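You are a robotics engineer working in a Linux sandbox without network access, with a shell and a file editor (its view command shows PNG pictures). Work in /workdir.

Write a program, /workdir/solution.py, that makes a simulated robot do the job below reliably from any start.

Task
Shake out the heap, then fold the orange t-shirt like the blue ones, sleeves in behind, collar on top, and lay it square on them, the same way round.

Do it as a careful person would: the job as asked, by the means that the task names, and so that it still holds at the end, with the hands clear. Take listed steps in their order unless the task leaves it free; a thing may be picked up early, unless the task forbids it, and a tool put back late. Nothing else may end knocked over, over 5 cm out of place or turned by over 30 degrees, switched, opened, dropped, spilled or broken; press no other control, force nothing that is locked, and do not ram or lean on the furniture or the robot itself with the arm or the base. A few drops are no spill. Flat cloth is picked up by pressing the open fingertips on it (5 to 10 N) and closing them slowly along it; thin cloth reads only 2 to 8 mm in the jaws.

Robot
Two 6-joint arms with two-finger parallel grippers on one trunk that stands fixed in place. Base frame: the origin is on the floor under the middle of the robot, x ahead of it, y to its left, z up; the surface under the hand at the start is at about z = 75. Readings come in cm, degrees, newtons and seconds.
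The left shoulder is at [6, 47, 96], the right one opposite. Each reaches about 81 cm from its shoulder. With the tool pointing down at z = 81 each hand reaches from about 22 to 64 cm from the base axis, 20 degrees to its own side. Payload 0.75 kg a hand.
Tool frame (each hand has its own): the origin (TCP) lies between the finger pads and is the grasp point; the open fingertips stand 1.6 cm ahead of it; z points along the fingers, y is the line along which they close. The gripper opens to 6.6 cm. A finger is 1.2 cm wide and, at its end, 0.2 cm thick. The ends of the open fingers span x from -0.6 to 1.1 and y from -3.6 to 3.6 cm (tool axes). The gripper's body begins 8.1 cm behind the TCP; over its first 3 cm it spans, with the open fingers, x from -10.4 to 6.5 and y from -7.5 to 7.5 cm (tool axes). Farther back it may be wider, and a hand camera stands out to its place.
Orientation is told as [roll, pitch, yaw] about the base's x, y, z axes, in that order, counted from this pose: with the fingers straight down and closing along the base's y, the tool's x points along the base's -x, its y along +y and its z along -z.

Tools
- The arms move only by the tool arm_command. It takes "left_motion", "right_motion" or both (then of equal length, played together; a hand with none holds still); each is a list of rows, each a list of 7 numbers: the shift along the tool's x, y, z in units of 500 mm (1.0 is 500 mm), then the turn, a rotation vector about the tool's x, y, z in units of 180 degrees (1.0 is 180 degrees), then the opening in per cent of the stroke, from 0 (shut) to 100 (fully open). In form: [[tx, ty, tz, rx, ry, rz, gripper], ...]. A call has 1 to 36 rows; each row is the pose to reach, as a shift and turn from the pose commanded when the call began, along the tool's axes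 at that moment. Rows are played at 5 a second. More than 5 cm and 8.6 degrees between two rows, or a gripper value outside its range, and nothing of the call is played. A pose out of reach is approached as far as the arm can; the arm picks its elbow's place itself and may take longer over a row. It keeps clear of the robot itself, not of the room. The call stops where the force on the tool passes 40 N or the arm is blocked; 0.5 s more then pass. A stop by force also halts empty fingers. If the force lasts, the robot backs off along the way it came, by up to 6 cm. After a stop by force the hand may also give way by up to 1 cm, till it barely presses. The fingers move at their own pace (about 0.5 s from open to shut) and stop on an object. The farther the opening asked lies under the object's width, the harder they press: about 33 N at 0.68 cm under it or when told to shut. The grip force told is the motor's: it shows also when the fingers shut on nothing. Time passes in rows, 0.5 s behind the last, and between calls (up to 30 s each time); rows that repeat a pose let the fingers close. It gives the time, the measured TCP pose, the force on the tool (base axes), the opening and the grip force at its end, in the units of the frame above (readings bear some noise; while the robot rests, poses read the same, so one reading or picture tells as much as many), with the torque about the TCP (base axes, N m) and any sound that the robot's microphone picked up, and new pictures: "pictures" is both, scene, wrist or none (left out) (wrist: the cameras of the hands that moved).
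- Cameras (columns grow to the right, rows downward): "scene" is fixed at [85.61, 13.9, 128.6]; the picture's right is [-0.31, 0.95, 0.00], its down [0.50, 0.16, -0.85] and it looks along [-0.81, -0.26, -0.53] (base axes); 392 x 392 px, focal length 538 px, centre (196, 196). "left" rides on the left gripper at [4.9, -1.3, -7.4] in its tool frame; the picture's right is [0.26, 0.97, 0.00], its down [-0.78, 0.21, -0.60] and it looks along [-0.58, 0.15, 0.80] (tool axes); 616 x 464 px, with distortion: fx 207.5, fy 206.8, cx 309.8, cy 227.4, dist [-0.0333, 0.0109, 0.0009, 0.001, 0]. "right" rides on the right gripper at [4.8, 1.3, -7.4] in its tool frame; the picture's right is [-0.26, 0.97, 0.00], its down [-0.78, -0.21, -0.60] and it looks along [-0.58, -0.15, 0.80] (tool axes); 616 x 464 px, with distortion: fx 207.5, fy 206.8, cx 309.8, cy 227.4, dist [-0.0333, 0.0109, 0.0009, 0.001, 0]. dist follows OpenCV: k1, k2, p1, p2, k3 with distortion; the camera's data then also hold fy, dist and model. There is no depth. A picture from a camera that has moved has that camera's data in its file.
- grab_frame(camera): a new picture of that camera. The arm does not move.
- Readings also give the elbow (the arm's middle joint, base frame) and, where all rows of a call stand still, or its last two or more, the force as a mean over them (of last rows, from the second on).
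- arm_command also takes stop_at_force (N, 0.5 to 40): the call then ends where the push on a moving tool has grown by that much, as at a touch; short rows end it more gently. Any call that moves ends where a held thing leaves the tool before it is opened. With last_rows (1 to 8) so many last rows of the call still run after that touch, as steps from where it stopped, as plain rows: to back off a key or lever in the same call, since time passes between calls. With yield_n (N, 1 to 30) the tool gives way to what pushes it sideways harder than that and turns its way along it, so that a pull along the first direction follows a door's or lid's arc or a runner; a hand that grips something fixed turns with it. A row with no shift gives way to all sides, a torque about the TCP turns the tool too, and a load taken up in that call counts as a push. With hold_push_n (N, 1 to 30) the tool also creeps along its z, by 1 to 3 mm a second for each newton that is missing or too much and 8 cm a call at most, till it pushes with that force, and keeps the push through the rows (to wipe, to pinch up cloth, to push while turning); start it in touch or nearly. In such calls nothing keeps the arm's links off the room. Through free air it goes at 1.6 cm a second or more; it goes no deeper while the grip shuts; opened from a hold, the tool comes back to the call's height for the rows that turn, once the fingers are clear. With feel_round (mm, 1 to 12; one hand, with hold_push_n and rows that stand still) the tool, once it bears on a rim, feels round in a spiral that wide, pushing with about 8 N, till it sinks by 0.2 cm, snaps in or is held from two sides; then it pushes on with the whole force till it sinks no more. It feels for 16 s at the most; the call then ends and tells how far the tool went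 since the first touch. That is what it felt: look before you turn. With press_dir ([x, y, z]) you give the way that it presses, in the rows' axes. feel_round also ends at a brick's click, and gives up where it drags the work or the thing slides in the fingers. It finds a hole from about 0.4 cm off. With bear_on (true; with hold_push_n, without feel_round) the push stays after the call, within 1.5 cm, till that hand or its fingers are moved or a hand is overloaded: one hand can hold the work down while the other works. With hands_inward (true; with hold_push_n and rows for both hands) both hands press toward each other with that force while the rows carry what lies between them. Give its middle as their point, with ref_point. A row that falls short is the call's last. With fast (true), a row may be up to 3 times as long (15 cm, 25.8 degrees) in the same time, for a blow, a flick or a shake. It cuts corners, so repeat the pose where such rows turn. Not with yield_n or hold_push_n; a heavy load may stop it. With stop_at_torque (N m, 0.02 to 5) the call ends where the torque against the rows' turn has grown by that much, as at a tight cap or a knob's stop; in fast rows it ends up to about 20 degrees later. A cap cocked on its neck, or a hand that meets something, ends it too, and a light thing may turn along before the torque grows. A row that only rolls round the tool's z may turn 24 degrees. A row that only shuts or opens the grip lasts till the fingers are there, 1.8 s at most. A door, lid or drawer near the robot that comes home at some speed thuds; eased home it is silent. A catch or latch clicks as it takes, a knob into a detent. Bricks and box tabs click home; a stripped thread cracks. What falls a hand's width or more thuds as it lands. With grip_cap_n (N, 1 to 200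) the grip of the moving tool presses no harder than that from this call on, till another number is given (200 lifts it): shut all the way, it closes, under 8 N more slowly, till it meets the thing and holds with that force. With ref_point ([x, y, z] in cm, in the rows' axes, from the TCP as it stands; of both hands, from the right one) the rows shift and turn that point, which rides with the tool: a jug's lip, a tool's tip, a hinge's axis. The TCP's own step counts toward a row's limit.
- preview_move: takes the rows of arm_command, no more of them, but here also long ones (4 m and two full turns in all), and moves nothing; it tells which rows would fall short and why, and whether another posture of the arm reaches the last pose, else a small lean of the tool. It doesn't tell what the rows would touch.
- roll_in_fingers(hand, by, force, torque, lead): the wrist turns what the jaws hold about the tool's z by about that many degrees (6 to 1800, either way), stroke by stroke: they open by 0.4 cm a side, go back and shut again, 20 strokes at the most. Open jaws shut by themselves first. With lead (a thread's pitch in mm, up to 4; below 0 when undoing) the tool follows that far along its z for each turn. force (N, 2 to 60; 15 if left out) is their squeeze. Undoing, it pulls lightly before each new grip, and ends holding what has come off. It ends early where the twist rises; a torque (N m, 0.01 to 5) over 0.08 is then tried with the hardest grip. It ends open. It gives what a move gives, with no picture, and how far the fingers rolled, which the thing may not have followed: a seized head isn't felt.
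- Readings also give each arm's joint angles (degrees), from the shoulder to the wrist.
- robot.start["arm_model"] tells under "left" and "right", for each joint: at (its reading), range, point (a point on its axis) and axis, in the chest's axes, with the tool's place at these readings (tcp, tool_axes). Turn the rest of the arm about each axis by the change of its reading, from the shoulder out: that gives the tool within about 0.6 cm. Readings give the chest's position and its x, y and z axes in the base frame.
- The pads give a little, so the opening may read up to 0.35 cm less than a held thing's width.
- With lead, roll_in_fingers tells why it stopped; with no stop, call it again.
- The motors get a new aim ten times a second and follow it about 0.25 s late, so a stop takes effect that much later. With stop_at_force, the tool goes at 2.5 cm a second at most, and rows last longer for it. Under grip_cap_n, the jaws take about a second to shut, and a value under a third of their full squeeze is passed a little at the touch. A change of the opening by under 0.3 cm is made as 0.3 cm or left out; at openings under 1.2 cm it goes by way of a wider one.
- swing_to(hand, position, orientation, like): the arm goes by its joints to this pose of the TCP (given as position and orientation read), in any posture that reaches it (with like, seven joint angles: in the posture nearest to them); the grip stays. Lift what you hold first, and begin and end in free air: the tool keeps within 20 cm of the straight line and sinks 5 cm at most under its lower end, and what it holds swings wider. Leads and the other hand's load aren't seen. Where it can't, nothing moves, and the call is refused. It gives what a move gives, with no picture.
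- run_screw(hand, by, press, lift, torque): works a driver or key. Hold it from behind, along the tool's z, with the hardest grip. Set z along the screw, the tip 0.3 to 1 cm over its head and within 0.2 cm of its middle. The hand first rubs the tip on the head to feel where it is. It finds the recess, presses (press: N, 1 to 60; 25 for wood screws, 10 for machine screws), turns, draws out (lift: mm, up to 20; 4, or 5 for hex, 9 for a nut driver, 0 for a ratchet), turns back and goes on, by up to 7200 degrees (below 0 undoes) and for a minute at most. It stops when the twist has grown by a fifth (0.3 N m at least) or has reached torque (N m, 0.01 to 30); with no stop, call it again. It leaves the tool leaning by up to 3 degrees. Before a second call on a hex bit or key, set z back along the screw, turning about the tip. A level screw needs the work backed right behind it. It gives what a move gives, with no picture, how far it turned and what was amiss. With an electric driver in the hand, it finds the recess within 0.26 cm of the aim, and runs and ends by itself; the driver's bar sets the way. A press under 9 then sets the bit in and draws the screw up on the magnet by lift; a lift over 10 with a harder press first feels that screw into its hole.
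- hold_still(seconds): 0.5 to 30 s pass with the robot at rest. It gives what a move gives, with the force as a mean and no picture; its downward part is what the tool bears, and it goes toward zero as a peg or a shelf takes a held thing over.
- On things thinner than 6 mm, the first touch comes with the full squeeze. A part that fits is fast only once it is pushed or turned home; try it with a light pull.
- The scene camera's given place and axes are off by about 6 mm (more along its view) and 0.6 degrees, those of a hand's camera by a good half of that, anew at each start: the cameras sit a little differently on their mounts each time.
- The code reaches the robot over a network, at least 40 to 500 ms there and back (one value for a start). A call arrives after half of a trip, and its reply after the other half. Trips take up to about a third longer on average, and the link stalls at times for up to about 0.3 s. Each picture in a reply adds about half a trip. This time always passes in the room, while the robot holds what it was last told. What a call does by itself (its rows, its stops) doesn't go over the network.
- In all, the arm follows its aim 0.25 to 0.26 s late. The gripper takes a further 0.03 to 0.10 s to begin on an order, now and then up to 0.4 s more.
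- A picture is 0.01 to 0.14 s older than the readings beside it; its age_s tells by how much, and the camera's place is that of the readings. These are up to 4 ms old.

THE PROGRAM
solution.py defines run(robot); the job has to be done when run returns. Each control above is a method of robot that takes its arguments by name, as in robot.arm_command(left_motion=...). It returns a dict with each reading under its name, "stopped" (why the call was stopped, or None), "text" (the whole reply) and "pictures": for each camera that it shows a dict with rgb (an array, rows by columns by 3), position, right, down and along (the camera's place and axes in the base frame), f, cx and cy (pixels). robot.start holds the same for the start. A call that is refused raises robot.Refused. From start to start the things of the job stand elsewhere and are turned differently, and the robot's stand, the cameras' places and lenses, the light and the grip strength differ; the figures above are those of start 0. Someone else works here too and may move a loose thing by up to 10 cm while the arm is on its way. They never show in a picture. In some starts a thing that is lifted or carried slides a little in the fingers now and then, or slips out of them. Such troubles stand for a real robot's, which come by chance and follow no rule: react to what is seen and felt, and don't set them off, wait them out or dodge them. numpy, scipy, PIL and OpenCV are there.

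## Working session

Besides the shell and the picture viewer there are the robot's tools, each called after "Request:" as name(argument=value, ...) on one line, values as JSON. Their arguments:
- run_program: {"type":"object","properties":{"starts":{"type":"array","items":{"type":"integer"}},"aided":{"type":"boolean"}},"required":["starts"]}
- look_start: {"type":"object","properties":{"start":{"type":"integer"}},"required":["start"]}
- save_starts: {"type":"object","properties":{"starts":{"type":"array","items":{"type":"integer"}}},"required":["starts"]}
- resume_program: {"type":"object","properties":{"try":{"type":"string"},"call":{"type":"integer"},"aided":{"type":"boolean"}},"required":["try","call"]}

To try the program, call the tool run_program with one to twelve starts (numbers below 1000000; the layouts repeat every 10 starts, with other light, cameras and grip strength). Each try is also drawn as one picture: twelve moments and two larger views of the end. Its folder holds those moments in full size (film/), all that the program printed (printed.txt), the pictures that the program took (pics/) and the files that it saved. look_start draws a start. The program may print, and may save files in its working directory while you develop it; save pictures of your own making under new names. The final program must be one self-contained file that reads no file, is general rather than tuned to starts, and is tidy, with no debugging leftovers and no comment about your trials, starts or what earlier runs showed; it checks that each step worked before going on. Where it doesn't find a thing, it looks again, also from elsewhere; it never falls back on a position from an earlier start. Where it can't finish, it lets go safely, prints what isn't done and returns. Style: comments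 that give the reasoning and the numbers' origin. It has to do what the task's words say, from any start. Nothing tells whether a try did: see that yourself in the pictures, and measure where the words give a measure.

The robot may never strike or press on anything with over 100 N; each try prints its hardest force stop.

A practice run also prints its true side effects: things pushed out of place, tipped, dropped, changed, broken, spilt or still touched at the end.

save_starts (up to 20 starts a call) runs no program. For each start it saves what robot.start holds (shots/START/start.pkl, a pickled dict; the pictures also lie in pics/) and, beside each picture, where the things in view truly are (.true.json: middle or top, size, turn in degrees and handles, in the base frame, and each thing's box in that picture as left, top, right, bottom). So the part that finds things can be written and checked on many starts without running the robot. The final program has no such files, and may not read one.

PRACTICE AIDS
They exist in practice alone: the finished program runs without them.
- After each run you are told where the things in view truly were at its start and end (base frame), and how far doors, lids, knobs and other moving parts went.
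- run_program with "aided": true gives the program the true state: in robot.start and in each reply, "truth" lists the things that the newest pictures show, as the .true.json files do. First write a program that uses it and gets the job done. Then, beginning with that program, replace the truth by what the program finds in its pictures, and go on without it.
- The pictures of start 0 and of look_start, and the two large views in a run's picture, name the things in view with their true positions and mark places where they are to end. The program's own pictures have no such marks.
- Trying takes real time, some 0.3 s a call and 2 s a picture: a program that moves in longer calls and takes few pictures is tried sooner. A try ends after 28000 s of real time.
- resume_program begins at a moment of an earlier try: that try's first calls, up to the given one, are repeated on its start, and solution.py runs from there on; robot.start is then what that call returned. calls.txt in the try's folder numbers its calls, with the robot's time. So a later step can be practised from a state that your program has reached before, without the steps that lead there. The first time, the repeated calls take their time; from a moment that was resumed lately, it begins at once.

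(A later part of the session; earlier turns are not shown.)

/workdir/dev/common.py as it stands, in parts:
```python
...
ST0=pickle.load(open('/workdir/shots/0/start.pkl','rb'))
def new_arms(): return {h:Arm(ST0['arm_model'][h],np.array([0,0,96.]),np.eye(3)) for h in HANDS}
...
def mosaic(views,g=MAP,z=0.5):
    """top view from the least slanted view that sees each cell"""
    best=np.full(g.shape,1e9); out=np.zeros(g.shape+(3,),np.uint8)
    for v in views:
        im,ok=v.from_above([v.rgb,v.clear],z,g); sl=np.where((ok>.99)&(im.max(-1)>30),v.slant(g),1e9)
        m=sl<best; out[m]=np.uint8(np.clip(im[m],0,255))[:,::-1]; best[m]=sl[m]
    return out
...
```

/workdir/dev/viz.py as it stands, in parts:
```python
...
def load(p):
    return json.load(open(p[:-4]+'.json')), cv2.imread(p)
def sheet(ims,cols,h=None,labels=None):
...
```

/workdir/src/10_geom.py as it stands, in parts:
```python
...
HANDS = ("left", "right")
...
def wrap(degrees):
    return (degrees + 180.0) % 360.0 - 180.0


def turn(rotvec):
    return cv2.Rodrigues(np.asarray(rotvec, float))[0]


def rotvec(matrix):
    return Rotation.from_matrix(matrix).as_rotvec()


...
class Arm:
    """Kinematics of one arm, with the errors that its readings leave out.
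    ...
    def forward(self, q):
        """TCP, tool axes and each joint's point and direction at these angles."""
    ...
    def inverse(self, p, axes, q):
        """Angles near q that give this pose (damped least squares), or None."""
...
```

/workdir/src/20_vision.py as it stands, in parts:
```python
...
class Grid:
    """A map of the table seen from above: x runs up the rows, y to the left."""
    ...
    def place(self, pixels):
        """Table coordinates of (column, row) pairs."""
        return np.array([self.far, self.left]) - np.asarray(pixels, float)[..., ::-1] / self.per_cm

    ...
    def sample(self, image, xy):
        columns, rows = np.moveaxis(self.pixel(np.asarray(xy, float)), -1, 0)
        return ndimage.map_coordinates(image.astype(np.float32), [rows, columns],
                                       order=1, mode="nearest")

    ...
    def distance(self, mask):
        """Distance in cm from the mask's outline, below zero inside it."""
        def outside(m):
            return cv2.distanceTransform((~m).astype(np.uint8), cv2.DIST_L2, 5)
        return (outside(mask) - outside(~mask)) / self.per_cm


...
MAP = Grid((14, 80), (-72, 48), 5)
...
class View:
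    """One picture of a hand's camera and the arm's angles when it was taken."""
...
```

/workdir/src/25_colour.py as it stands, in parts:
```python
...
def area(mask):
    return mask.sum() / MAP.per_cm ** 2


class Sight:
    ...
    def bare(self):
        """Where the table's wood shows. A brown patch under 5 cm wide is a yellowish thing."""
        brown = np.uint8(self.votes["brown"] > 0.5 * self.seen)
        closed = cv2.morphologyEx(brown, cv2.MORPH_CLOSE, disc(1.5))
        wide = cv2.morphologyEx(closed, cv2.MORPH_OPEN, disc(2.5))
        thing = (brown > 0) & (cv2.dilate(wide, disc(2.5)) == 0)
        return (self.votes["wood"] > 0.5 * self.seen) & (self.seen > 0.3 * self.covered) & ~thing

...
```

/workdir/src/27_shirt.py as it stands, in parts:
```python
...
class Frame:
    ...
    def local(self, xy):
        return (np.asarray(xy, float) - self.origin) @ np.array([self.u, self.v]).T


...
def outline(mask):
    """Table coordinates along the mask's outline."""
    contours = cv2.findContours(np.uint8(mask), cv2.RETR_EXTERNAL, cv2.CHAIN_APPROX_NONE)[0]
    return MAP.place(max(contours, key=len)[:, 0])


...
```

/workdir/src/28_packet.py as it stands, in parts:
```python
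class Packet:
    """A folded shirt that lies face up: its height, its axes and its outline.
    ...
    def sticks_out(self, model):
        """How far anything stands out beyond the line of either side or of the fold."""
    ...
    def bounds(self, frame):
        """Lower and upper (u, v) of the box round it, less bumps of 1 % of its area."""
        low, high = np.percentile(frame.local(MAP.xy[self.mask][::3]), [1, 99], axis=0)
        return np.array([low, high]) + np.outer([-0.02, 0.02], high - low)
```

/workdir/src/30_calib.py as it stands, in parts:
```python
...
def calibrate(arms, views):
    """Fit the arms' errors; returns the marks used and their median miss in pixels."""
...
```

```bash
cd /workdir; cat dev/rej.py; cat dev/fin.py; python dev/fin.py 058; python -c "
import cv2; print(cv2.imread('pics/a.png').shape)"
```

```text
# rej.py run : the three pile pictures after each tow of a final-build run
import glob,sys,os,re,cv2,numpy as np
from scipy import ndimage
sys.path.insert(0,'/workdir/dev')
from viz import sheet
which=eval(sys.argv[2]); ims=[];lab=[]; px=int(sys.argv[4])
for run in sys.argv[1].split(','):
    d='/workdir/runs/'+run
    P=sorted(glob.glob(d+'/pics/*.png'),key=lambda p:int(os.path.basename(p).split('_')[0]))[3:]
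    seq=''.join(os.path.basename(p).split('_')[1][0] for p in P)
    for m in re.finditer('r{7,}',seq):
        if m.start()<12: continue
        for k in which:
            p=P[m.start()+4+k]; im=cv2.imread(p); b,g,r=cv2.split(np.log(np.float32(im)+2))
            M=(r-g+0.45*(b-g+0.3)>0.36)&(b-g>-0.7)&(b-g<-0.05)&(r>3.5); L,n=ndimage.label(ndimage.binary_opening(M,iterations=2)); M=L==1+np.bincount(L.ravel())[1:].argmax()
            ys,xs=np.nonzero(M); c=((xs.min()+xs.max())/2,(ys.min()+ys.max())/2); h=max(np.ptp(xs),np.ptp(ys))*0.7
            s=px/(2*h); o=cv2.warpAffine(im,np.float32([[s,0,px/2-s*c[0]],[0,s,px/2-s*c[1]]]),(px,px),flags=cv2.INTER_CUBIC)
            ims.append(np.uint8(255*(o/255)**0.7)); lab.append(run[-3:]+' '+os.path.basename(p)[:4])
cv2.imwrite('/workdir/pics/a.png',sheet(ims,int(sys.argv[3]),labels=lab)); print(len(ims))
# fin.py run [which] [cols] [px] : the last pile pictures of final-build runs, enlarged round the shirt
import glob,sys,json,os,cv2,numpy as np
from scipy import ndimage
sys.path.insert(0,'/workdir/dev')
from viz import sheet
which=eval(sys.argv[2]) if len(sys.argv)>2 else [-3,-2,-1]; cols=int(sys.argv[3]) if len(sys.argv)>3 else 6; px=int(sys.argv[4]) if len(sys.argv)>4 else 250
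ims=[];lab=[]
for pre in sys.argv[1].split(','):
  for d in sorted(glob.glob('/workdir/runs/%s*'%pre),key=lambda d:int(d.split('start')[-1])):
    P=sorted(glob.glob(d+'/pics/*.png'),key=lambda p:int(os.path.basename(p).split('_')[0]))
    for k in which:
        im=cv2.imread(P[k]); b,g,r=cv2.split(np.log(np.float32(im)+2))
        m=(r-g+0.45*(b-g+0.3)>0.36)&(b-g>-0.7)&(b-g<-0.05)&(r>3.5); L,n=ndimage.label(ndimage.binary_opening(m,iterations=2)); m=L==1+np.bincount(L.ravel())[1:].argmax()
        ys,xs=np.nonzero(m); c=((xs.min()+xs.max())/2,(ys.min()+ys.max())/2); h=max(np.ptp(xs),np.ptp(ys))*0.68
        s=px/(2*h); o=cv2.warpAffine(im,np.float32([[s,0,px/2-s*c[0]],[0,s,px/2-s*c[1]]]),(px,px),flags=cv2.INTER_CUBIC)
        ims.append(np.uint8(255*(o/255)**0.7)); lab.append(d.split('start')[-1])
cv2.imwrite('/workdir/pics/a.png',sheet(ims,cols,labels=lab)); print(len(ims))
30
(1250, 1500, 3)
```

View /workdir/pics/a.png

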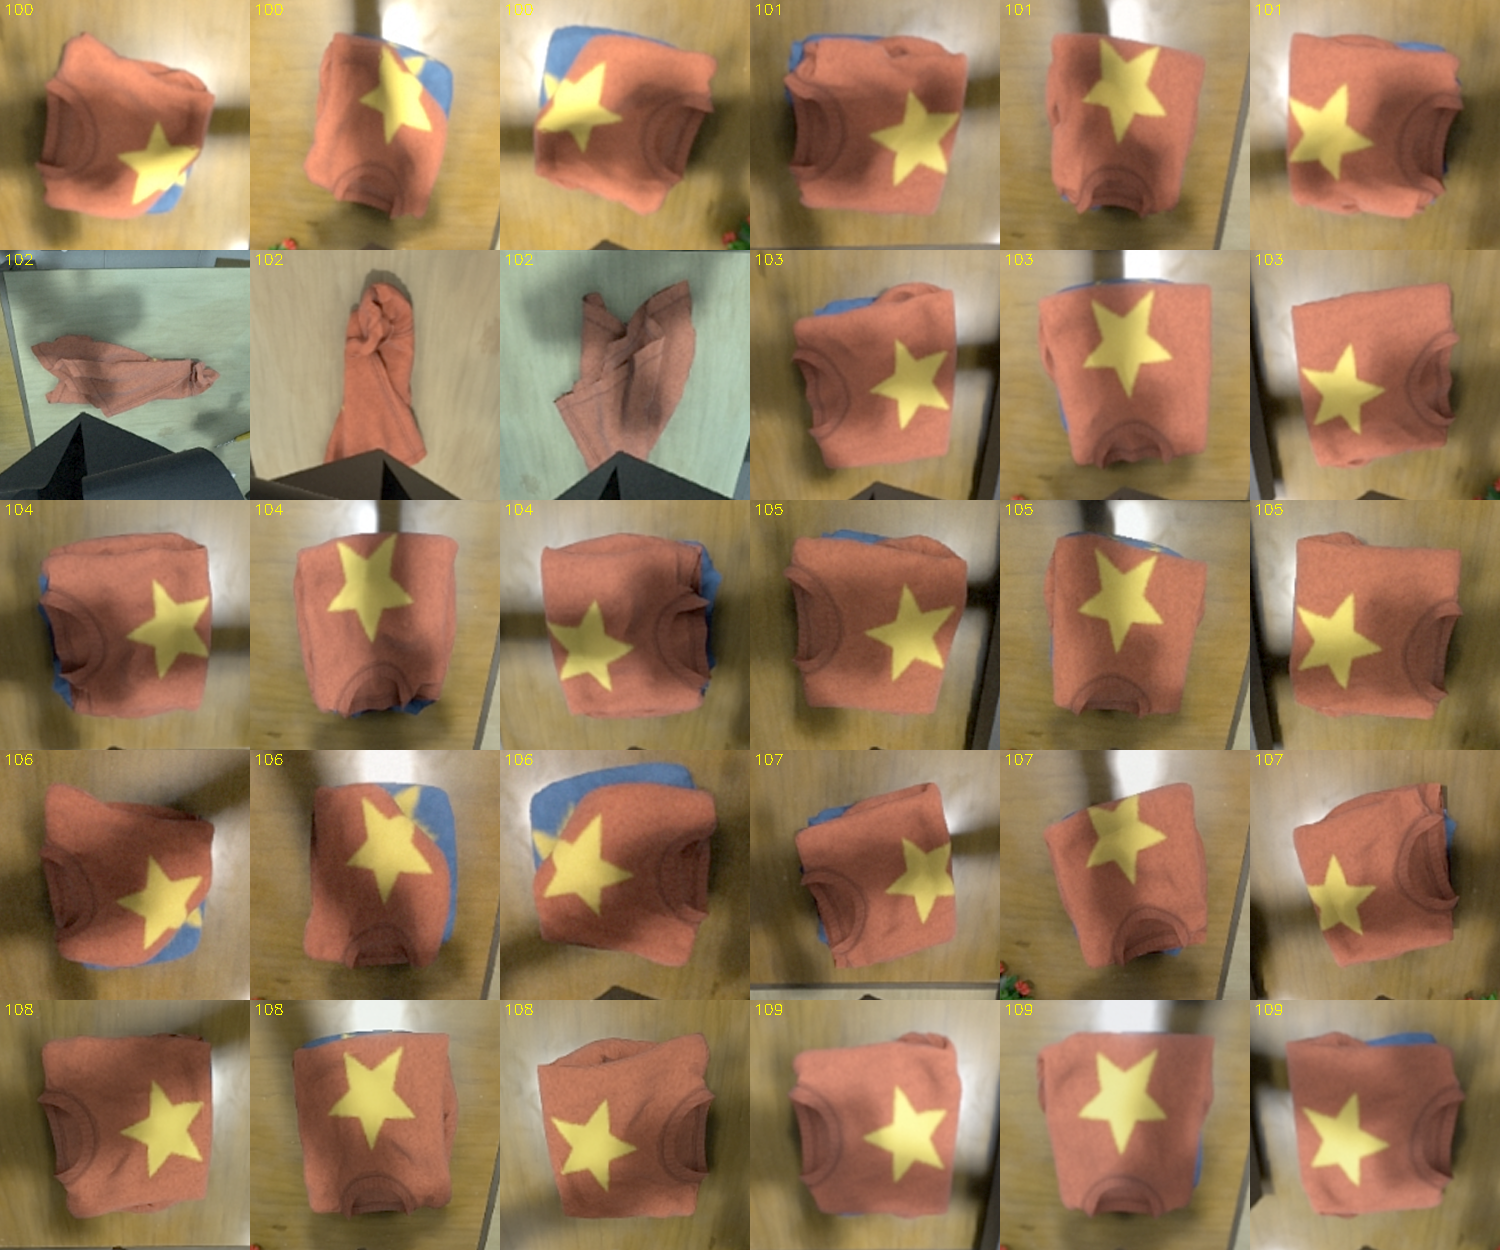

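```bash
cd /workdir; ls runs/058_start106/ runs/058_start106/film; ls runs/058_start106/pics | grep png | tail -16; tail -22 runs/058_start106/calls.txt | cut -c1-200; python - <<'EOF'
import glob,os,cv2,sys
sys.path.insert(0,'dev')
from viz import sheet
ims=[];lab=[]
for s in (106,100):
    P=sorted(glob.glob('runs/058_start%d/pics/*.png'%s),key=lambda p:int(os.path.basename(p).split('_')[0]))
    for p in (P[-10],P[-9],P[-3],P[-2],P[-1],P[-5]):
        im=cv2.imread(p)[:330,100:520]; ims.append(im); lab.append('%d %s'%(s,os.path.basename(p)))
cv2.imwrite('pics/a.png',sheet(ims,3,labels=lab))
EOF
```

```text
runs/058_start106/:
calls.txt
film
film.png
pics
printed.txt
solution.py

runs/058_start106/film:
00_0s.png
01_18s.png
02_49s.png
03_70s.png
04_90s.png
05_117s.png
06_138s.png
07_175s.png
08_205s.png
09_243s.png
10_303s.png
11_340s.png
152_left.png
153_right.png
164_left.png
165_right.png
168_left.png
169_right.png
180_left.png
181_right.png
183_left.png
184_right.png
187_right.png
189_right.png
191_right.png
204_right.png
206_right.png
208_right.png
153 287.8 s arm_command
154 288.1 s grab_frame
155 291.5 s arm_command
156 291.8 s grab_frame
157 295.3 s arm_command
158 295.6 s grab_frame
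159 302.2 s arm_command
160 303.4 s arm_command
161 305.1 s arm_command
162 307.3 s arm_command
163 308.3 s arm_command
164 317.1 s arm_command
165 319.2 s arm_command
166 320.4 s arm_command
167 322.1 s arm_command
168 327.5 s arm_command
169 327.9 s grab_frame
170 331.3 s arm_command
171 331.6 s grab_frame
172 335.1 s arm_command
173 335.4 s grab_frame
174 340.2 s arm_command
```

View /workdir/pics/a.png

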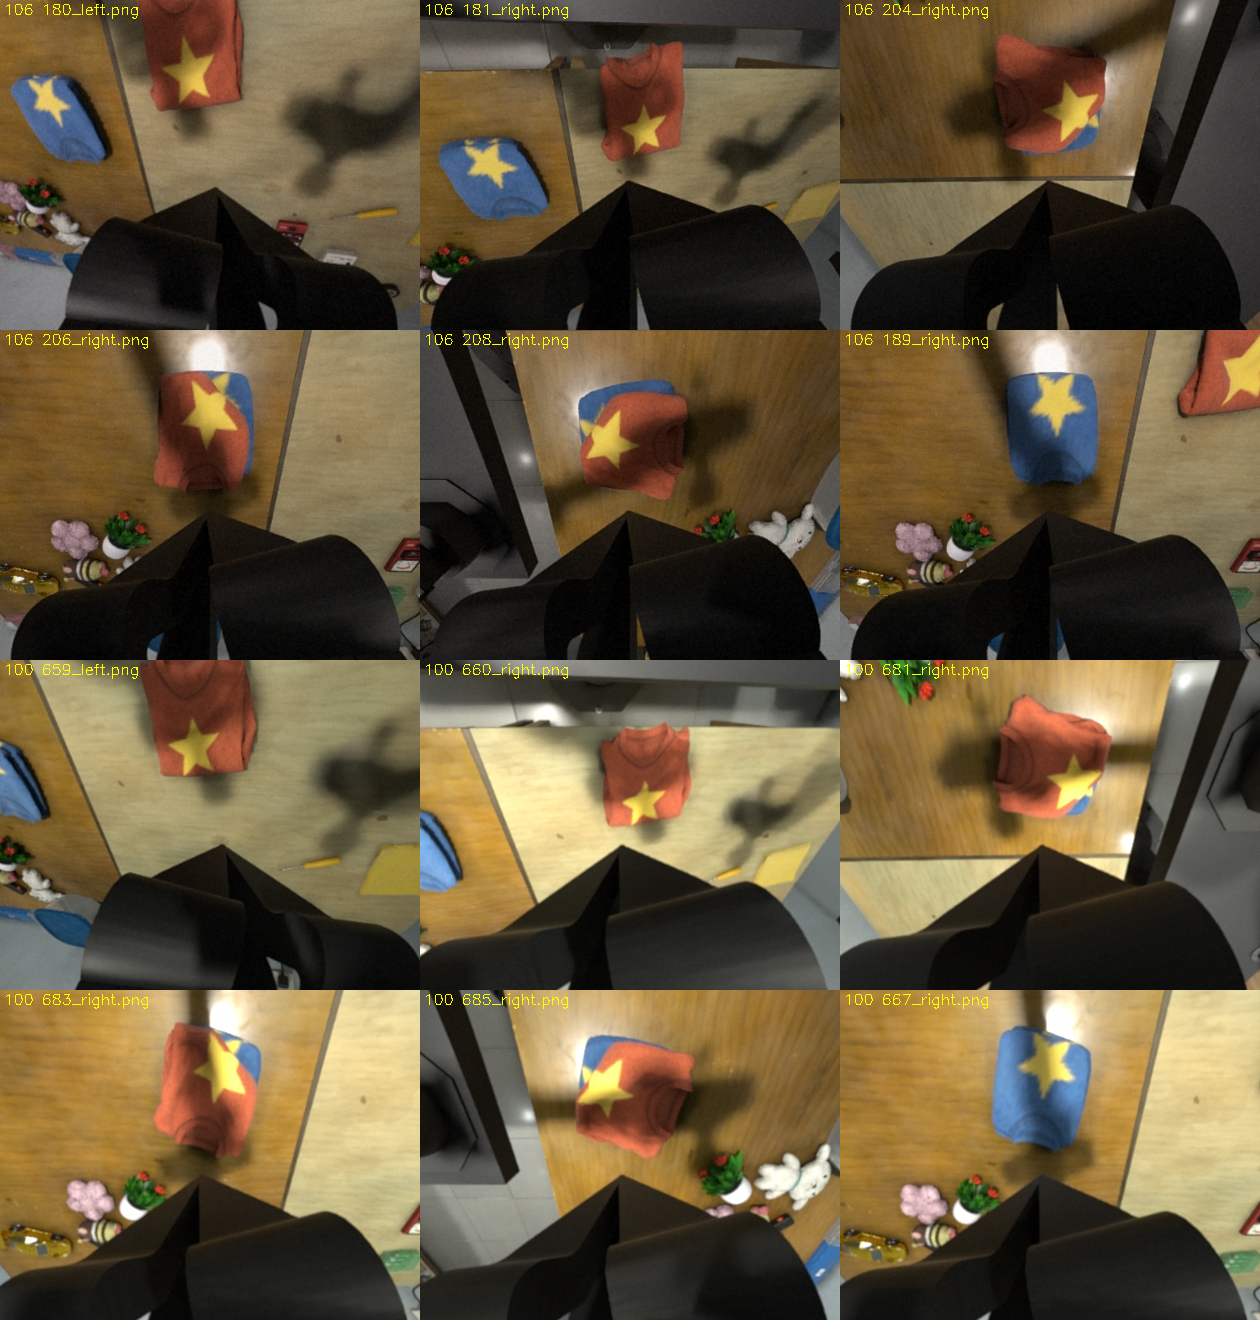

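```bash
cd /workdir; cat dev/t29.py; diff <(grep -v '^\s*#' dev/final_054.py) <(grep -v '^\s*#' dev/final_058.py) | grep -E '^[<>]' | cut -c1-150 | head -70; python dev/rej.py $(cd runs; ls -d 054_* 058_* | grep -v 102 | tr '\n' ',' | sed 's/,$//') "[1]" 8 190
```

```text
"""all neatness measures on every packet that reached the pile"""
exec(open('/workdir/dev/common.py').read())
for pre in sys.argv[1].split(','):
  for d in sorted(glob.glob('/workdir/runs/%s*'%pre)):
    D=pickle.load(open(d+'/dbg.pkl','rb')); log=pickle.load(open(d+'/log.pkl','rb')); arms=new_arms()
    for h,e in pickle.load(open(d+'/cal.pkl','rb')).items(): arms[h].errors=e
    def VV(e):
        V=[]
        for i in e['views']:
            l=log[i]; pic=dict(l['pic']); pic['rgb']=cv2.imdecode(pic['rgb'],1); a=arms[l['cam']]; V.append(View(pic,a,np.radians(l['read'][l['cam']+'_joint angles'])[a.joints]))
        return V
    for k,e in enumerate(D):
        if not(e['tag']=='packet orange' and e['height']>4): continue
        eb=[x for x in D[:k] if x['tag']=='packet blue'][-1]; pile=Packet(VV(eb),'blue',np.arange(3,4.6,.5))
        p=Packet(VV(e),'orange',4+np.arange(1,5,.5)); P=p.frame.local(outline(p.mask))-[0,p.star[1]]
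        ed=np.abs(p.bounds(pile.frame)-np.outer([-.5,.5],pile.size)).max()
        t=e['truth']; b=[x for l in log[:e['views'][-1]+1] for x in (l['truth'] or []) if 'blue' in x['name'] and x['centre'][2]>77][-1]
        C=np.array(t['corners'])[:,:2]; F=Frame(np.array(b['centre'][:2]),b['yaw']+90); C=F.local(C)
        # true turn from the four corners
        o={(np.sign(c[0]),np.sign(c[1])):c for c in C}; tt=np.nan
        if len(o)==4: tt=np.mean([azimuth(o[1,s]-o[-1,s]) for s in(1,-1)]+[azimuth(o[s,1]-o[s,-1])-90 for s in (1,-1)])
        print(d[-11:].replace('_start',' '),'dsize %4.1f %4.1f'%tuple(p.size-pile.size-(.6,0)),'edge %.1f turn %3.0f true %3.0f'%(ed,wrap(p.frame.angle-pile.frame.angle),tt),'pile err %2.0f'%wrap(pile.frame.angle-F.angle),'stick %.2f star %4.1f reach %.1f %.1f'%(p.sticks_out(pile),p.star[1],P[:,1].max(),P[:,1].min()),'fill %.2f collar %.1f top %.1f'%(area(p.mask)/p.size.prod(),p.size[0]/2-p.star[0],p.top))
< from scipy.spatial import cKDTree
<         self.matched, self.off = self.meets(self.frame)[:2]
>         self.off = self.meets(self.frame)[1]
<         slack is for the length. The blue shirts' collars are so rounded that they
<         measure 0.6 cm short.
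>         slack is for length and width. The blue shirts' collars are so rounded that
>         they measure 0.6 cm short.
<         return ((np.abs(self.size - model.size - (0.6, 0)) < (slack, 2.2)).all()
>         return ((np.abs(self.size - model.size - (0.6, 0)) < slack).all()
<     @property
<     def sticks_out(self):
>     def sticks_out(self, model):
<         points, worst = self.frame.local(outline(self.mask)), 0.0
>         points = self.frame.local(outline(self.mask))
>         worst = np.abs(points[:, 1] - self.star[1]).max() - model.size[1] / 2
< ATTEMPTS = 6
> 
> TOLERANCE, STICKING_OUT, ASKEW = 2.5, 1.5, 10.0
> SHARES = (0.8, 0.8, 0.8, 0.85, 0.9, 1.0)
<                 sight = Sight(self.hands.survey(centre, spread))
>                 sight = Sight(self.hands.survey(centre, spread), self.floor(centre) + 0.5)
<             if length > 24:
>             if length > 26:
<         if not packet.neat(self.pile, 4.0):
>         if not packet.neat(self.pile, (4.0, TOLERANCE)):
<     def check_pile(self):
<         """The shirt has to be neat, square on the pile, and to hide the blue ones under it.
< 
<         The task allows 2.5 cm in size and edges and 1.5 cm of sticking out; the
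<         limits here leave a margin for the error of measuring.
<         """
>     def check_pile(self, share):
>         """The shirt has to be neat, square on the pile, and to hide the blue ones under it."""
<         if not (packet.neat(pile, 2.0) and packet.collar_out and packet.sticks_out < 1.25):
>         if not (packet.neat(pile, share * TOLERANCE) and packet.collar_out):
>         out = packet.sticks_out(pile)
>         if out > share * STICKING_OUT:
>             raise Trouble(f"a layer sticks out by {out:.1f} cm")
<         if edges > 2.0 or askew > 8 or area(beside) > 6:
<             raise Trouble("the shirt does not lie square on the pile")
<         print(f"The orange shirt lies folded on the pile: {packet.size[0]:.1f} by {packet.size[1]:.1f} cm, "
<               f"within {edges:.1f} cm and {askew:.0f} degrees of the blue one's edges.")
>         if area(beside) > 6:
>             raise Trouble("the pile shows beside the shirt")
>         place = f"{edges:.1f} cm and {askew:.0f} degrees off the pile's edges"
>         if edges > share * TOLERANCE or askew > share * ASKEW:
>             raise Trouble(f"the shirt lies {place}")
>         print(f"Done: the shirt is folded to {packet.size[0]:.1f} by {packet.size[1]:.1f} cm, "
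>               f"with {out:.1f} cm sticking out, and lies {place}.")
<         for attempts_left in reversed(range(ATTEMPTS)):
>         for attempt, share in enumerate(SHARES, 1):
<                 return self.check_pile()
>                 return self.check_pile(share)
<                 if not attempts_left:
>                 if attempt == len(SHARES):
32
```

View /workdir/pics/a.png

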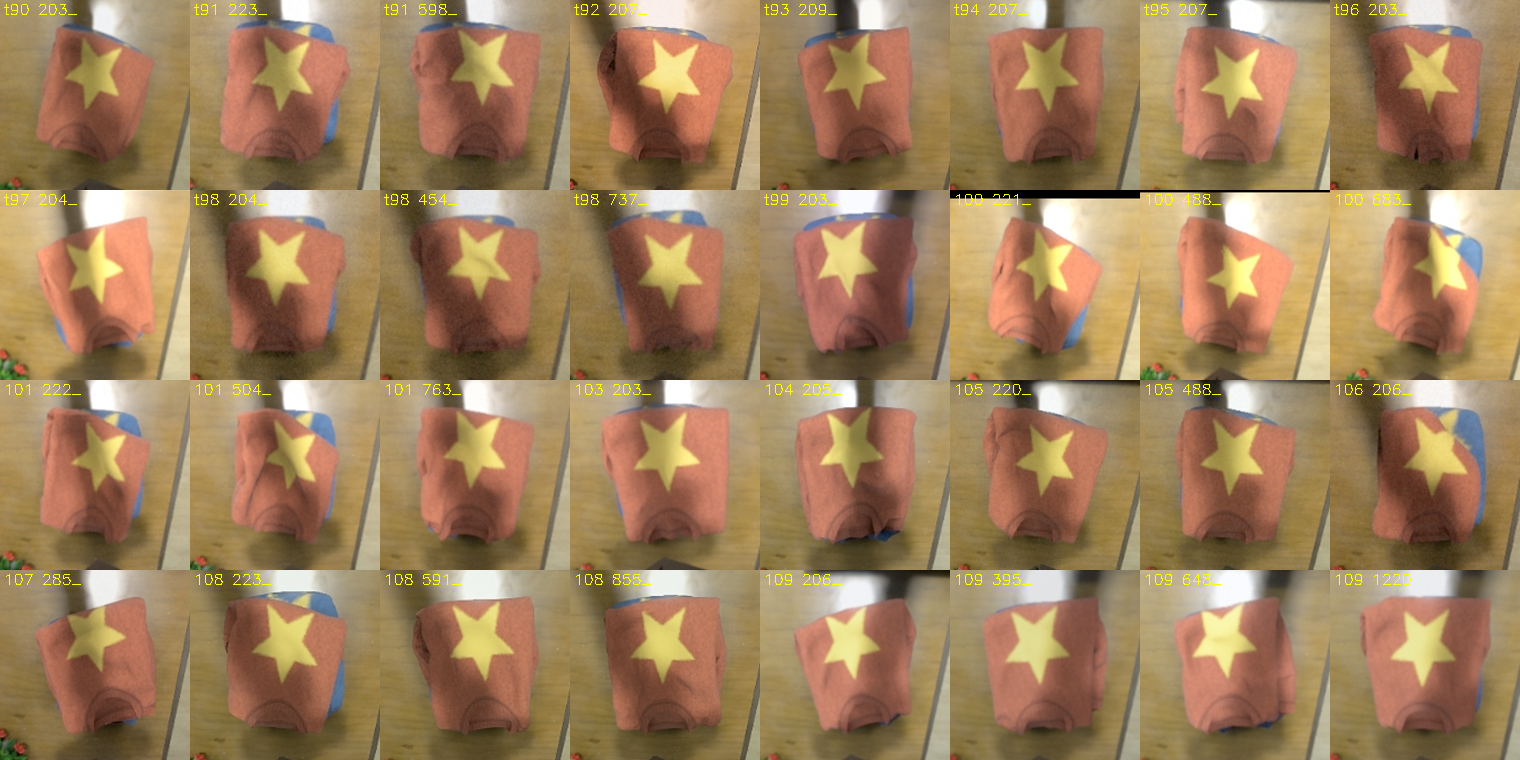

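Request:
save_starts(starts=[90,91,92,93,94,95,96,97,98,99,100,101,103,104,105,106,107,108,109])

```text
shots/90: start.pkl, pics/000_scene.true.json, pics/000_right.true.json, pics/000_left.true.json
shots/91: start.pkl, pics/000_scene.true.json, pics/000_right.true.json, pics/000_left.true.json
shots/92: start.pkl, pics/000_scene.true.json, pics/000_right.true.json, pics/000_left.true.json
shots/93: start.pkl, pics/000_scene.true.json, pics/000_right.true.json, pics/000_left.true.json
shots/94: start.pkl, pics/000_scene.true.json, pics/000_right.true.json, pics/000_left.true.json
shots/95: start.pkl, pics/000_scene.true.json, pics/000_right.true.json, pics/000_left.true.json
shots/96: start.pkl, pics/000_scene.true.json, pics/000_right.true.json, pics/000_left.true.json
shots/97: start.pkl, pics/000_scene.true.json, pics/000_right.true.json, pics/000_left.true.json
shots/98: start.pkl, pics/000_scene.true.json, pics/000_right.true.json, pics/000_left.true.json
shots/99: start.pkl, pics/000_scene.true.json, pics/000_right.true.json, pics/000_left.true.json
shots/100: start.pkl, pics/000_scene.true.json, pics/000_right.true.json, pics/000_left.true.json
shots/101: start.pkl, pics/000_scene.true.json, pics/000_right.true.json, pics/000_left.true.json
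shots/103: start.pkl, pics/000_scene.true.json, pics/000_right.true.json, pics/000_left.true.json
shots/104: start.pkl, pics/000_scene.true.json, pics/000_right.true.json, pics/000_left.true.json
shots/105: start.pkl, pics/000_scene.true.json, pics/000_right.true.json, pics/000_left.true.json
shots/106: start.pkl, pics/000_scene.true.json, pics/000_right.true.json, pics/000_left.true.json
shots/107: start.pkl, pics/000_scene.true.json, pics/000_right.true.json, pics/000_left.true.json
shots/108: start.pkl, pics/000_scene.true.json, pics/000_right.true.json, pics/000_left.true.json
shots/109: start.pkl, pics/000_scene.true.json, pics/000_right.true.json, pics/000_left.true.json
```

```bash
cd /workdir; ls runs/058_start106/pics | head -12; cat runs/058_start106/pics/204_right.json | head -c 900
```

```text
000_left.json
000_left.png
000_right.json
000_right.png
000_scene.json
000_scene.png
002_left.json
002_left.png
004_left.json
004_left.png
007_left.json
007_left.png
{"position": [41.51, -37.7, 120.37], "right": [-0.9995, -0.0092, 0.0312], "down": [0.0132, 0.7612, 0.6484], "along": [-0.0297, 0.6485, -0.7607], "f": 207.5, "cx": 309.8, "cy": 227.4, "fy": 206.8, "dist": [-0.0333, 0.0109, 0.0009, 0.001, 0], "model": "radial", "age_s": 0.067}
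```

```bash
cd /workdir; cat > dev/rebuild.py <<'EOF'
"""rebuild the views round each tow of final-build runs -> /tmp/tows/<run>.pkl"""
exec(open('/workdir/dev/common.py').read())
import json,re
from multiprocessing import Pool
os.makedirs('/tmp/tows',exist_ok=True)
def cam(p): return np.array(p['position'],float),turn(rotvec(np.array([p[k] for k in('right','down','along')]).T))
def one(d):
    s=int(d.split('start')[-1]); st=pickle.load(open('/workdir/shots/%d/start.pkl'%s,'rb'))
    arms={h:Arm(st['arm_model'][h],st['chest position'],st['chest axes']) for h in HANDS}; mount={}
    for h,a in arms.items():
        p,R=a.forward(np.radians(st[h+'_joint angles'])[a.joints])[:2]; cp,cR=cam(st['pictures'][h]); mount[h]=(R.T@(cp-p),R.T@cR)
    P=sorted(glob.glob(d+'/pics/*.png'),key=lambda p:int(os.path.basename(p).split('_')[0]))[3:]
    def raw(f):
        h=f.split('_')[-1][:-4]; pic=json.load(open(f[:-4]+'.json')); pic['rgb']=cv2.imread(f)[...,::-1].copy()
        cp,cR=cam(pic); R=cR@mount[h][1].T; p=cp-R@mount[h][0]; a=arms[h]
        for roll in (0,2,-2):
            q=a.inverse(p,R,np.r_[a.rest[:5],roll])
            if q is not None and (q[:5]>a.limits[:5,0]-.1).all() and (q[:5]<a.limits[:5,1]+.1).all(): break
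        return h,pic,q
    def view(r): return View(r[1],arms[r[0]],r[2])
    marks,miss=calibrate(list(arms.values()),[view(raw(f)) for f in P[:12]])
    seq=''.join(os.path.basename(p).split('_')[1][0] for p in P); out=[]
    for m in re.finditer('r{7,}',seq):
        if m.start()<12: continue
        i=m.start()
        out.append(dict(tag='%d#%d'%(s,len(out)+1),bench=[raw(f) for f in P[i-3:i+1]],blue=[raw(f) for f in P[i+1:i+4]],after=[raw(f) for f in P[i+4:i+7]]))
    pickle.dump(dict(arms={h:(st['arm_model'][h],st['chest position'],st['chest axes'],a.errors,a.cast) for h,a in arms.items()},tows=out),open('/tmp/tows/%s.pkl'%os.path.basename(d),'wb'))
    return s,marks,miss,len(out)
if __name__=='__main__':
    ds=[d for pre in sys.argv[1].split(',') for d in sorted(glob.glob('/workdir/runs/%s*'%pre)) if not d.endswith('102')]
    for d in ds: print(one(d),flush=True)
EOF
cat > dev/rebuild2.py <<'EOF'
"""the same for dev-build runs"""
exec(open('/workdir/dev/common.py').read())
for pre in sys.argv[1].split(','):
  for d in sorted(glob.glob('/workdir/runs/%s*'%pre)):
    D=pickle.load(open(d+'/dbg.pkl','rb')); log=pickle.load(open(d+'/log.pkl','rb')); arms=new_arms(); cal=pickle.load(open(d+'/cal.pkl','rb'))
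    def raw(i):
        l=log[i]; pic=dict(l['pic']); pic['rgb']=cv2.imdecode(pic['rgb'],1); return l['cam'],pic,np.radians(l['read'][l['cam']+'_joint angles'])[arms[l['cam']].joints]
    for h in HANDS:
        r=raw([i for i,l in enumerate(log) if l['cam']==h][0]); View(r[1],arms[h],r[2])
    out=[]
    for k,e in enumerate(D):
        if not(e['tag']=='packet orange' and e['height']>4): continue
        eb=[x for x in D[:k] if x['tag']=='packet blue'][-1]; eo=[x for x in D[:k] if x['tag']=='packet orange' and x['height']<4][-1]
        out.append(dict(tag='%s#%d'%(d.split('start')[-1],len(out)+1),bench=[raw(i) for i in eo['views']],blue=[raw(i) for i in eb['views']],after=[raw(i) for i in e['views']]))
    pickle.dump(dict(arms={h:(ST0['arm_model'][h],np.array([0,0,96.]),np.eye(3),cal[h],a.cast) for h,a in arms.items()},tows=out),open('/tmp/tows/%s.pkl'%os.path.basename(d),'wb'))
EOF
nproc; time python dev/rebuild.py 054,058; time python dev/rebuild2.py 046,049,053
```

```text
2
(90, 1997, 0.5502126389140993, 1)
(91, 726, 0.6590481866475606, 2)
(92, 1056, 0.5021298643228121, 1)
(93, 2089, 0.40154486111022103, 1)
(94, 2208, 0.45999159017505675, 1)
(95, 2471, 0.443790293780021, 1)
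(96, 1289, 0.509114609594159, 1)
(97, 1337, 0.49291055598915867, 1)
(98, 671, 0.6585955314941222, 3)
(99, 2495, 0.4563530298620294, 1)
(100, 2051, 0.5291675056575562, 3)
(101, 1904, 0.4736625172399482, 3)
(103, 2376, 0.40217156525615455, 1)
(104, 1263, 0.5391556591862566, 1)
(105, 1428, 0.5620455362441934, 2)
(106, 769, 0.64809618313414, 1)
(107, 1679, 0.47638283562793676, 1)
(108, 2037, 0.4566290566723991, 3)
(109, 2796, 0.452017608313877, 4)
real	1m53.285s
user	2m57.563s
sys	0m3.526s

real	0m5.170s
user	0m4.621s
sys	0m0.591s
```

```bash
cd /workdir; cat > dev/tows.py <<'EOF'
exec(open('/workdir/dev/common.py').read())
def tows(pick=lambda tag:True):
    for f in sorted(glob.glob('/tmp/tows/*.pkl'),key=lambda f:int(f.split('start')[-1][:-4])):
        D=pickle.load(open(f,'rb')); arms={}
        for h,(m,c,ax,e,cast) in D['arms'].items(): arms[h]=Arm(m,c,ax); arms[h].errors=e; arms[h].cast=cast
        for t in D['tows']:
            if pick(t['tag']): yield t['tag'],{k:[View(p,arms[h],q) for h,p,q in t[k]] for k in('bench','blue','after')}
def framed(views,frame,z,half=14,s=7):
    """top view in a frame: collar down"""
    g=Grid((0,1),(0,1),1); uv=np.stack(np.meshgrid(np.arange(-half,half,1/s),np.arange(-half,half,1/s),indexing='ij'),-1)
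    g.xy=frame.place(uv); g.shape=uv.shape[:2]
    o=np.uint8(255*(mosaic(views,g,z)/255)**0.7)
    def draw(P,col): cv2.polylines(o,[np.int32(16*((frame.local(P)+half)*s)[:,::-1])],True,col,1,cv2.LINE_AA,4)
    return o,draw
EOF
cat > dev/t33.py <<'EOF'
exec(open('/workdir/dev/tows.py').read())
ims=[];lab=[];R=[]
for tag,V in tows():
    pile=Packet(V['blue'],'blue',np.arange(3,4.6,.5))
    try: p=Packet(V['after'],'orange',4+np.arange(1,5,.5)); b=Packet(V['bench'],'orange',np.arange(1,4,.5))
    except Trouble as e: print(tag,e); continue
    o,draw=framed(V['after'],pile.frame,p.top-1,13,7); draw(outline(pile.mask),(255,255,0)); draw(outline(p.mask),(0,255,0))
    rim=outline(pile.mask); bare=MAP.sample(MAP.distance(p.mask),rim); loc=pile.frame.local(rim)
    over=MAP.sample(MAP.distance(pile.mask),outline(p.mask)).max()
    cg=MAP.sample(MAP.distance(p.mask),p.frame.place(p.size/2*[[-1,-1],[-1,1],[1,-1],[1,1]]))
    ed=np.abs(p.bounds(pile.frame)-np.outer([-.5,.5],pile.size)).max()
    print('%6s'%tag,'bare %.1f over %.1f'%(bare.max(),over),'corners',cg.round(1),'edge %.1f turn %3.0f'%(ed,wrap(p.frame.angle-pile.frame.angle)),'fill %.2f out %.1f star %.1f'%(area(p.mask)/p.size.prod(),p.sticks_out(pile),p.star[1]),'| bench %.1f %.1f out %.1f star %.1f'%(*b.size,b.sticks_out(pile),b.star[1]))
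    ims.append(o); lab.append(tag)
cv2.imwrite('/workdir/pics/a.png',sheet(ims,8,labels=lab))
EOF
time python dev/t33.py
```

```text
  60#1 bare 2.2 over 1.8 corners [1.2 2.3 0.6 1.4] edge 1.2 turn  -7 fill 0.91 out 1.1 star 0.1 | bench 16.8 15.2 out 1.7 star 0.9
  61#1 bare 2.6 over 2.6 corners [0.9 1.2 1.8 0.3] edge 2.1 turn  -9 fill 0.92 out 0.9 star 0.2 | bench 17.4 15.6 out 0.7 star 0.2
  62#1 bare 0.9 over 1.4 corners [1.2 1.1 1.1 1.4] edge 0.6 turn   3 fill 0.94 out 1.7 star -1.3 | bench 17.2 15.8 out 1.0 star -0.9
  64#1 bare 2.0 over 3.4 corners [1.1 1.5 2.1 2.2] edge 2.7 turn  12 fill 0.93 out 1.4 star -0.1 | bench 17.8 18.2 out 1.6 star -0.2
  66#1 bare 1.9 over 2.3 corners [0.9 3.5 1.5 0.6] edge 1.3 turn   9 fill 0.90 out 0.8 star 0.1 | bench 17.6 16.0 out 0.9 star 0.5
  68#1 bare 0.6 over 2.2 corners [1.2 1.8 2.3 0.4] edge 1.4 turn   3 fill 0.92 out 1.4 star -0.3 | bench 17.5 16.8 out 0.9 star 0.1
  70#1 bare 1.6 over 1.2 corners [0.8 1.1 1.2 1.6] edge 1.3 turn  -1 fill 0.95 out 0.5 star 0.8 | bench 15.6 15.2 out 0.6 star 0.8
  73#1 bare 1.2 over 1.6 corners [1.1 0.7 0.9 1.5] edge 0.4 turn   4 fill 0.93 out 1.0 star -0.2 | bench 16.5 16.1 out 1.1 star 0.0
  74#1 bare 2.5 over 2.3 corners [1.1 0.7 1.3 1.5] edge 1.5 turn  13 fill 0.95 out 1.0 star 0.8 | bench 14.7 15.8 out 0.6 star 0.5
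  75#1 bare 2.4 over 1.6 corners [1.5 1.1 1.1 2.5] edge 1.1 turn   1 fill 0.92 out 1.8 star -0.9 | bench 15.0 16.1 out 1.0 star -0.7
  76#1 bare 2.2 over 2.6 corners [0.6 2.7 1.  2.3] edge 2.2 turn  10 fill 0.91 out 1.2 star -0.5 | bench 15.1 17.7 out 1.0 star 0.0
  77#1 bare 2.1 over 2.6 corners [1.  1.4 1.1 1.2] edge 1.7 turn   8 fill 0.95 out 1.0 star -0.3 | bench 16.2 16.2 out 1.2 star 0.4
  80#1 bare 1.2 over 2.1 corners [1.  1.3 0.6 1.9] edge 1.0 turn  -6 fill 0.94 out 0.8 star 0.5 | bench 16.2 15.7 out 1.0 star 0.9
  81#1 bare 3.0 over 2.4 corners [1.3 1.7 1.4 0.5] edge 1.7 turn  -8 fill 0.92 out 1.0 star 0.3 | bench 17.7 17.3 out 1.4 star 0.4
  81#2 bare 2.3 over 2.4 corners [1.2 2.  1.4 0.3] edge 1.9 turn  -5 fill 0.92 out 0.8 star 0.4 | bench 17.6 16.8 out 1.3 star 0.7
  82#1 bare 1.2 over 1.4 corners [0.7 1.1 1.1 1.1] edge 0.8 turn  -1 fill 0.95 out 0.5 star 0.3 | bench 17.5 15.8 out 0.8 star 0.5
  83#1 bare 1.2 over 1.3 corners [1.  1.1 1.8 1.8] edge 0.2 turn   3 fill 0.92 out 1.1 star -0.0 | bench 17.1 16.8 out 1.3 star 0.4
  84#1 bare 1.9 over 2.1 corners [1.4 0.9 1.9 1.7] edge 0.8 turn   5 fill 0.91 out 1.1 star 0.0 | bench 15.1 16.5 out 1.0 star 0.3
  85#1 bare 1.2 over 1.1 corners [1.  0.9 1.2 1.1] edge 0.6 turn  -1 fill 0.95 out 0.7 star -0.1 | bench 15.2 15.7 out 0.5 star 0.4
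  86#1 bare 1.5 over 1.3 corners [0.9 2.9 1.5 1.1] edge 0.7 turn  -3 fill 0.90 out 1.1 star 0.4 | bench 16.7 16.1 out 1.1 star 0.9
  87#1 bare 1.8 over 1.6 corners [1.4 1.2 1.6 1.1] edge 1.1 turn  -7 fill 0.92 out 0.9 star 0.0 | bench 16.8 17.0 out 1.5 star 0.6
  87#2 bare 1.2 over 2.3 corners [0.9 1.5 2.8 1.2] edge 1.1 turn   2 fill 0.91 out 1.4 star 0.3 | bench 14.5 17.1 out 1.9 star 1.0
  88#1 bare 2.2 over 1.6 corners [1.2 1.  0.8 2.4] edge 1.0 turn  -1 fill 0.91 out 1.0 star -0.7 | bench 14.8 15.0 out 0.8 star -0.4
  89#1 bare 0.6 over 1.8 corners [1.5 0.7 1.9 1. ] edge 1.4 turn   2 fill 0.95 out 1.3 star -0.1 | bench 15.2 17.2 out 1.3 star 0.2
  90#1 bare 0.8 over 1.3 corners [1.3 1.2 0.8 2. ] edge 0.6 turn   1 fill 0.94 out 1.0 star -0.7 | bench 17.3 16.0 out 0.8 star -0.6
  91#1 bare 2.2 over 2.8 corners [1.5 0.9 1.  1.9] edge 2.0 turn -12 fill 0.93 out 1.1 star -0.3 | bench 16.5 16.8 out 1.6 star 0.1
  91#2 bare 0.8 over 2.2 corners [1.4 0.8 1.5 0.9] edge 1.0 turn  -2 fill 0.95 out 1.7 star 0.8 | bench 15.2 16.9 out 2.2 star 1.3
  92#1 bare 1.0 over 2.4 corners [2.2 0.8 1.9 1. ] edge 1.1 turn  -6 fill 0.92 out 2.5 star 1.0 | bench 16.9 18.2 out 2.6 star 1.0
  93#1 bare 1.0 over 1.1 corners [1.  0.7 1.5 1. ] edge 0.3 turn   3 fill 0.95 out 0.6 star -0.3 | bench 15.9 15.7 out 0.6 star -0.0
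  94#1 bare 1.1 over 1.4 corners [0.8 0.9 1.1 1. ] edge 0.6 turn   1 fill 0.95 out 0.6 star 0.0 | bench 17.0 16.1 out 0.7 star 0.4
  95#1 bare 1.0 over 1.4 corners [1.7 1.  1.4 1.3] edge 0.8 turn   0 fill 0.94 out 0.6 star 0.1 | bench 17.1 16.4 out 1.0 star 0.3
  96#1 bare 1.6 over 1.8 corners [0.8 1.1 1.6 0.5] edge 1.2 turn  -5 fill 0.94 out 0.6 star 0.2 | bench 17.5 16.2 out 0.8 star 0.4
  97#1 bare 2.4 over 2.7 corners [1.3 1.  1.4 0.9] edge 1.2 turn   5 fill 0.93 out 0.8 star -0.1 | bench 15.0 16.6 out 0.7 star -0.1
  98#1 bare 2.0 over 2.0 corners [1.2 1.2 0.7 1.5] edge 0.7 turn  -9 fill 0.93 out 1.1 star -0.6 | bench 17.2 15.7 out 1.9 star -0.5
  98#2 bare 1.3 over 1.7 corners [1.1 1.5 1.2 1.2] edge 1.0 turn  -6 fill 0.93 out 1.1 star 0.1 | bench 16.5 16.5 out 1.3 star 0.5
  98#3 bare 2.0 over 1.8 corners [0.7 1.6 0.8 0.8] edge 1.3 turn  -5 fill 0.93 out 0.8 star 0.1 | bench 17.5 15.9 out 1.1 star 1.0
  99#1 bare 1.8 over 1.0 corners [1.2 0.7 1.7 1.4] edge 0.7 turn  -3 fill 0.93 out 1.6 star -0.8 | bench 16.6 16.3 out 1.2 star -0.8
 100#1 bare 3.2 over 1.2 corners [1.5 0.8 1.9 1.4] edge 1.0 turn -10 fill 0.92 out 0.9 star -0.7 | bench 15.9 15.0 out 0.6 star -0.6
 100#2 bare 1.2 over 3.0 corners [1.2 2.2 2.  0.9] edge 2.0 turn   5 fill 0.92 out 2.1 star 0.4 | bench 14.7 18.4 out 1.7 star 0.2
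 100#3 bare 3.4 over 1.6 corners [1.2 4.1 1.6 0.7] edge 0.6 turn  -4 fill 0.88 out 1.1 star 0.7 | bench 16.5 17.0 out 2.3 star 1.3
 101#1 bare 2.5 over 2.8 corners [0.9 1.4 1.1 0.7] edge 2.1 turn -13 fill 0.94 out 1.0 star 0.7 | bench 17.0 15.8 out 1.0 star 0.9
 101#2 bare 2.4 over 2.1 corners [1.3 2.6 1.2 0.4] edge 1.4 turn -12 fill 0.92 out 0.9 star 0.6 | bench 17.9 16.0 out 0.5 star 0.5
 101#3 bare 1.5 over 1.6 corners [0.9 0.9 2.1 1. ] edge 0.7 turn  -8 fill 0.94 out 0.7 star 0.0 | bench 16.0 15.3 out 0.8 star 0.3
 103#1 bare 1.3 over 1.8 corners [0.8 1.4 1.4 0.8] edge 0.9 turn   3 fill 0.94 out 1.1 star -0.0 | bench 16.6 16.8 out 1.6 star 0.9
 104#1 bare 2.6 over 1.9 corners [1.8 1.2 1.1 1.7] edge 1.2 turn   4 fill 0.93 out 0.9 star -0.4 | bench 14.8 15.6 out 0.5 star -0.2
 105#1 bare 0.8 over 1.8 corners [1.2 0.7 2.3 1.2] edge 0.5 turn  -4 fill 0.93 out 1.4 star 0.5 | bench 16.0 17.5 out 1.4 star 0.7
 105#2 bare 1.0 over 1.4 corners [1.2 1.  1.  1.3] edge 0.5 turn  -0 fill 0.94 out 0.8 star -0.4 | bench 15.6 17.3 out 1.5 star 0.7
 106#1 bare 4.1 over 3.0 corners [1.1 4.3 0.6 1.8] edge 2.1 turn -13 fill 0.87 out 0.7 star 0.3 | bench 17.3 15.7 out 1.4 star -0.0
 107#1 bare 1.7 over 1.6 corners [0.9 1.2 1.2 1.2] edge 1.0 turn   9 fill 0.95 out 0.7 star 0.1 | bench 15.8 16.9 out 0.8 star 0.2
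 108#1 bare 2.8 over 2.1 corners [1.1 1.  1.7 0.9] edge 1.7 turn -13 fill 0.95 out 0.6 star 0.3 | bench 16.5 15.6 out 1.2 star 0.2
 108#2 bare 0.8 over 1.3 corners [1.3 1.2 1.9 0.8] edge 0.5 turn  -3 fill 0.92 out 1.3 star 0.5 | bench 16.8 16.8 out 2.2 star 1.1
 108#3 bare 0.8 over 1.8 corners [1.4 2.1 0.7 1.1] edge 0.9 turn  -6 fill 0.94 out 1.4 star -0.6 | bench 14.9 16.0 out 0.7 star 0.0
 109#1 bare 1.7 over 2.5 corners [1.  1.2 1.5 1.8] edge 1.3 turn   6 fill 0.93 out 2.1 star -0.7 | bench 15.0 17.4 out 1.2 star -0.1
 109#2 bare 0.8 over 1.6 corners [1.6 1.8 1.4 2. ] edge 1.0 turn  -3 fill 0.93 out 2.1 star -1.3 | bench 17.2 17.5 out 0.9 star -0.1
 109#3 bare 2.1 over 1.2 corners [1.9 1.8 1.5 0.9] edge 1.1 turn   6 fill 0.91 out 1.8 star -0.8 | bench 15.5 15.8 out 0.9 star -0.2
 109#4 bare 1.4 over 1.9 corners [1.4 0.5 1.6 1.6] edge 0.9 turn  -7 fill 0.94 out 0.9 star -0.3 | bench 16.6 17.8 out 1.5 star -0.2
real	2m9.602s
user	1m53.717s
sys	0m29.087s
```

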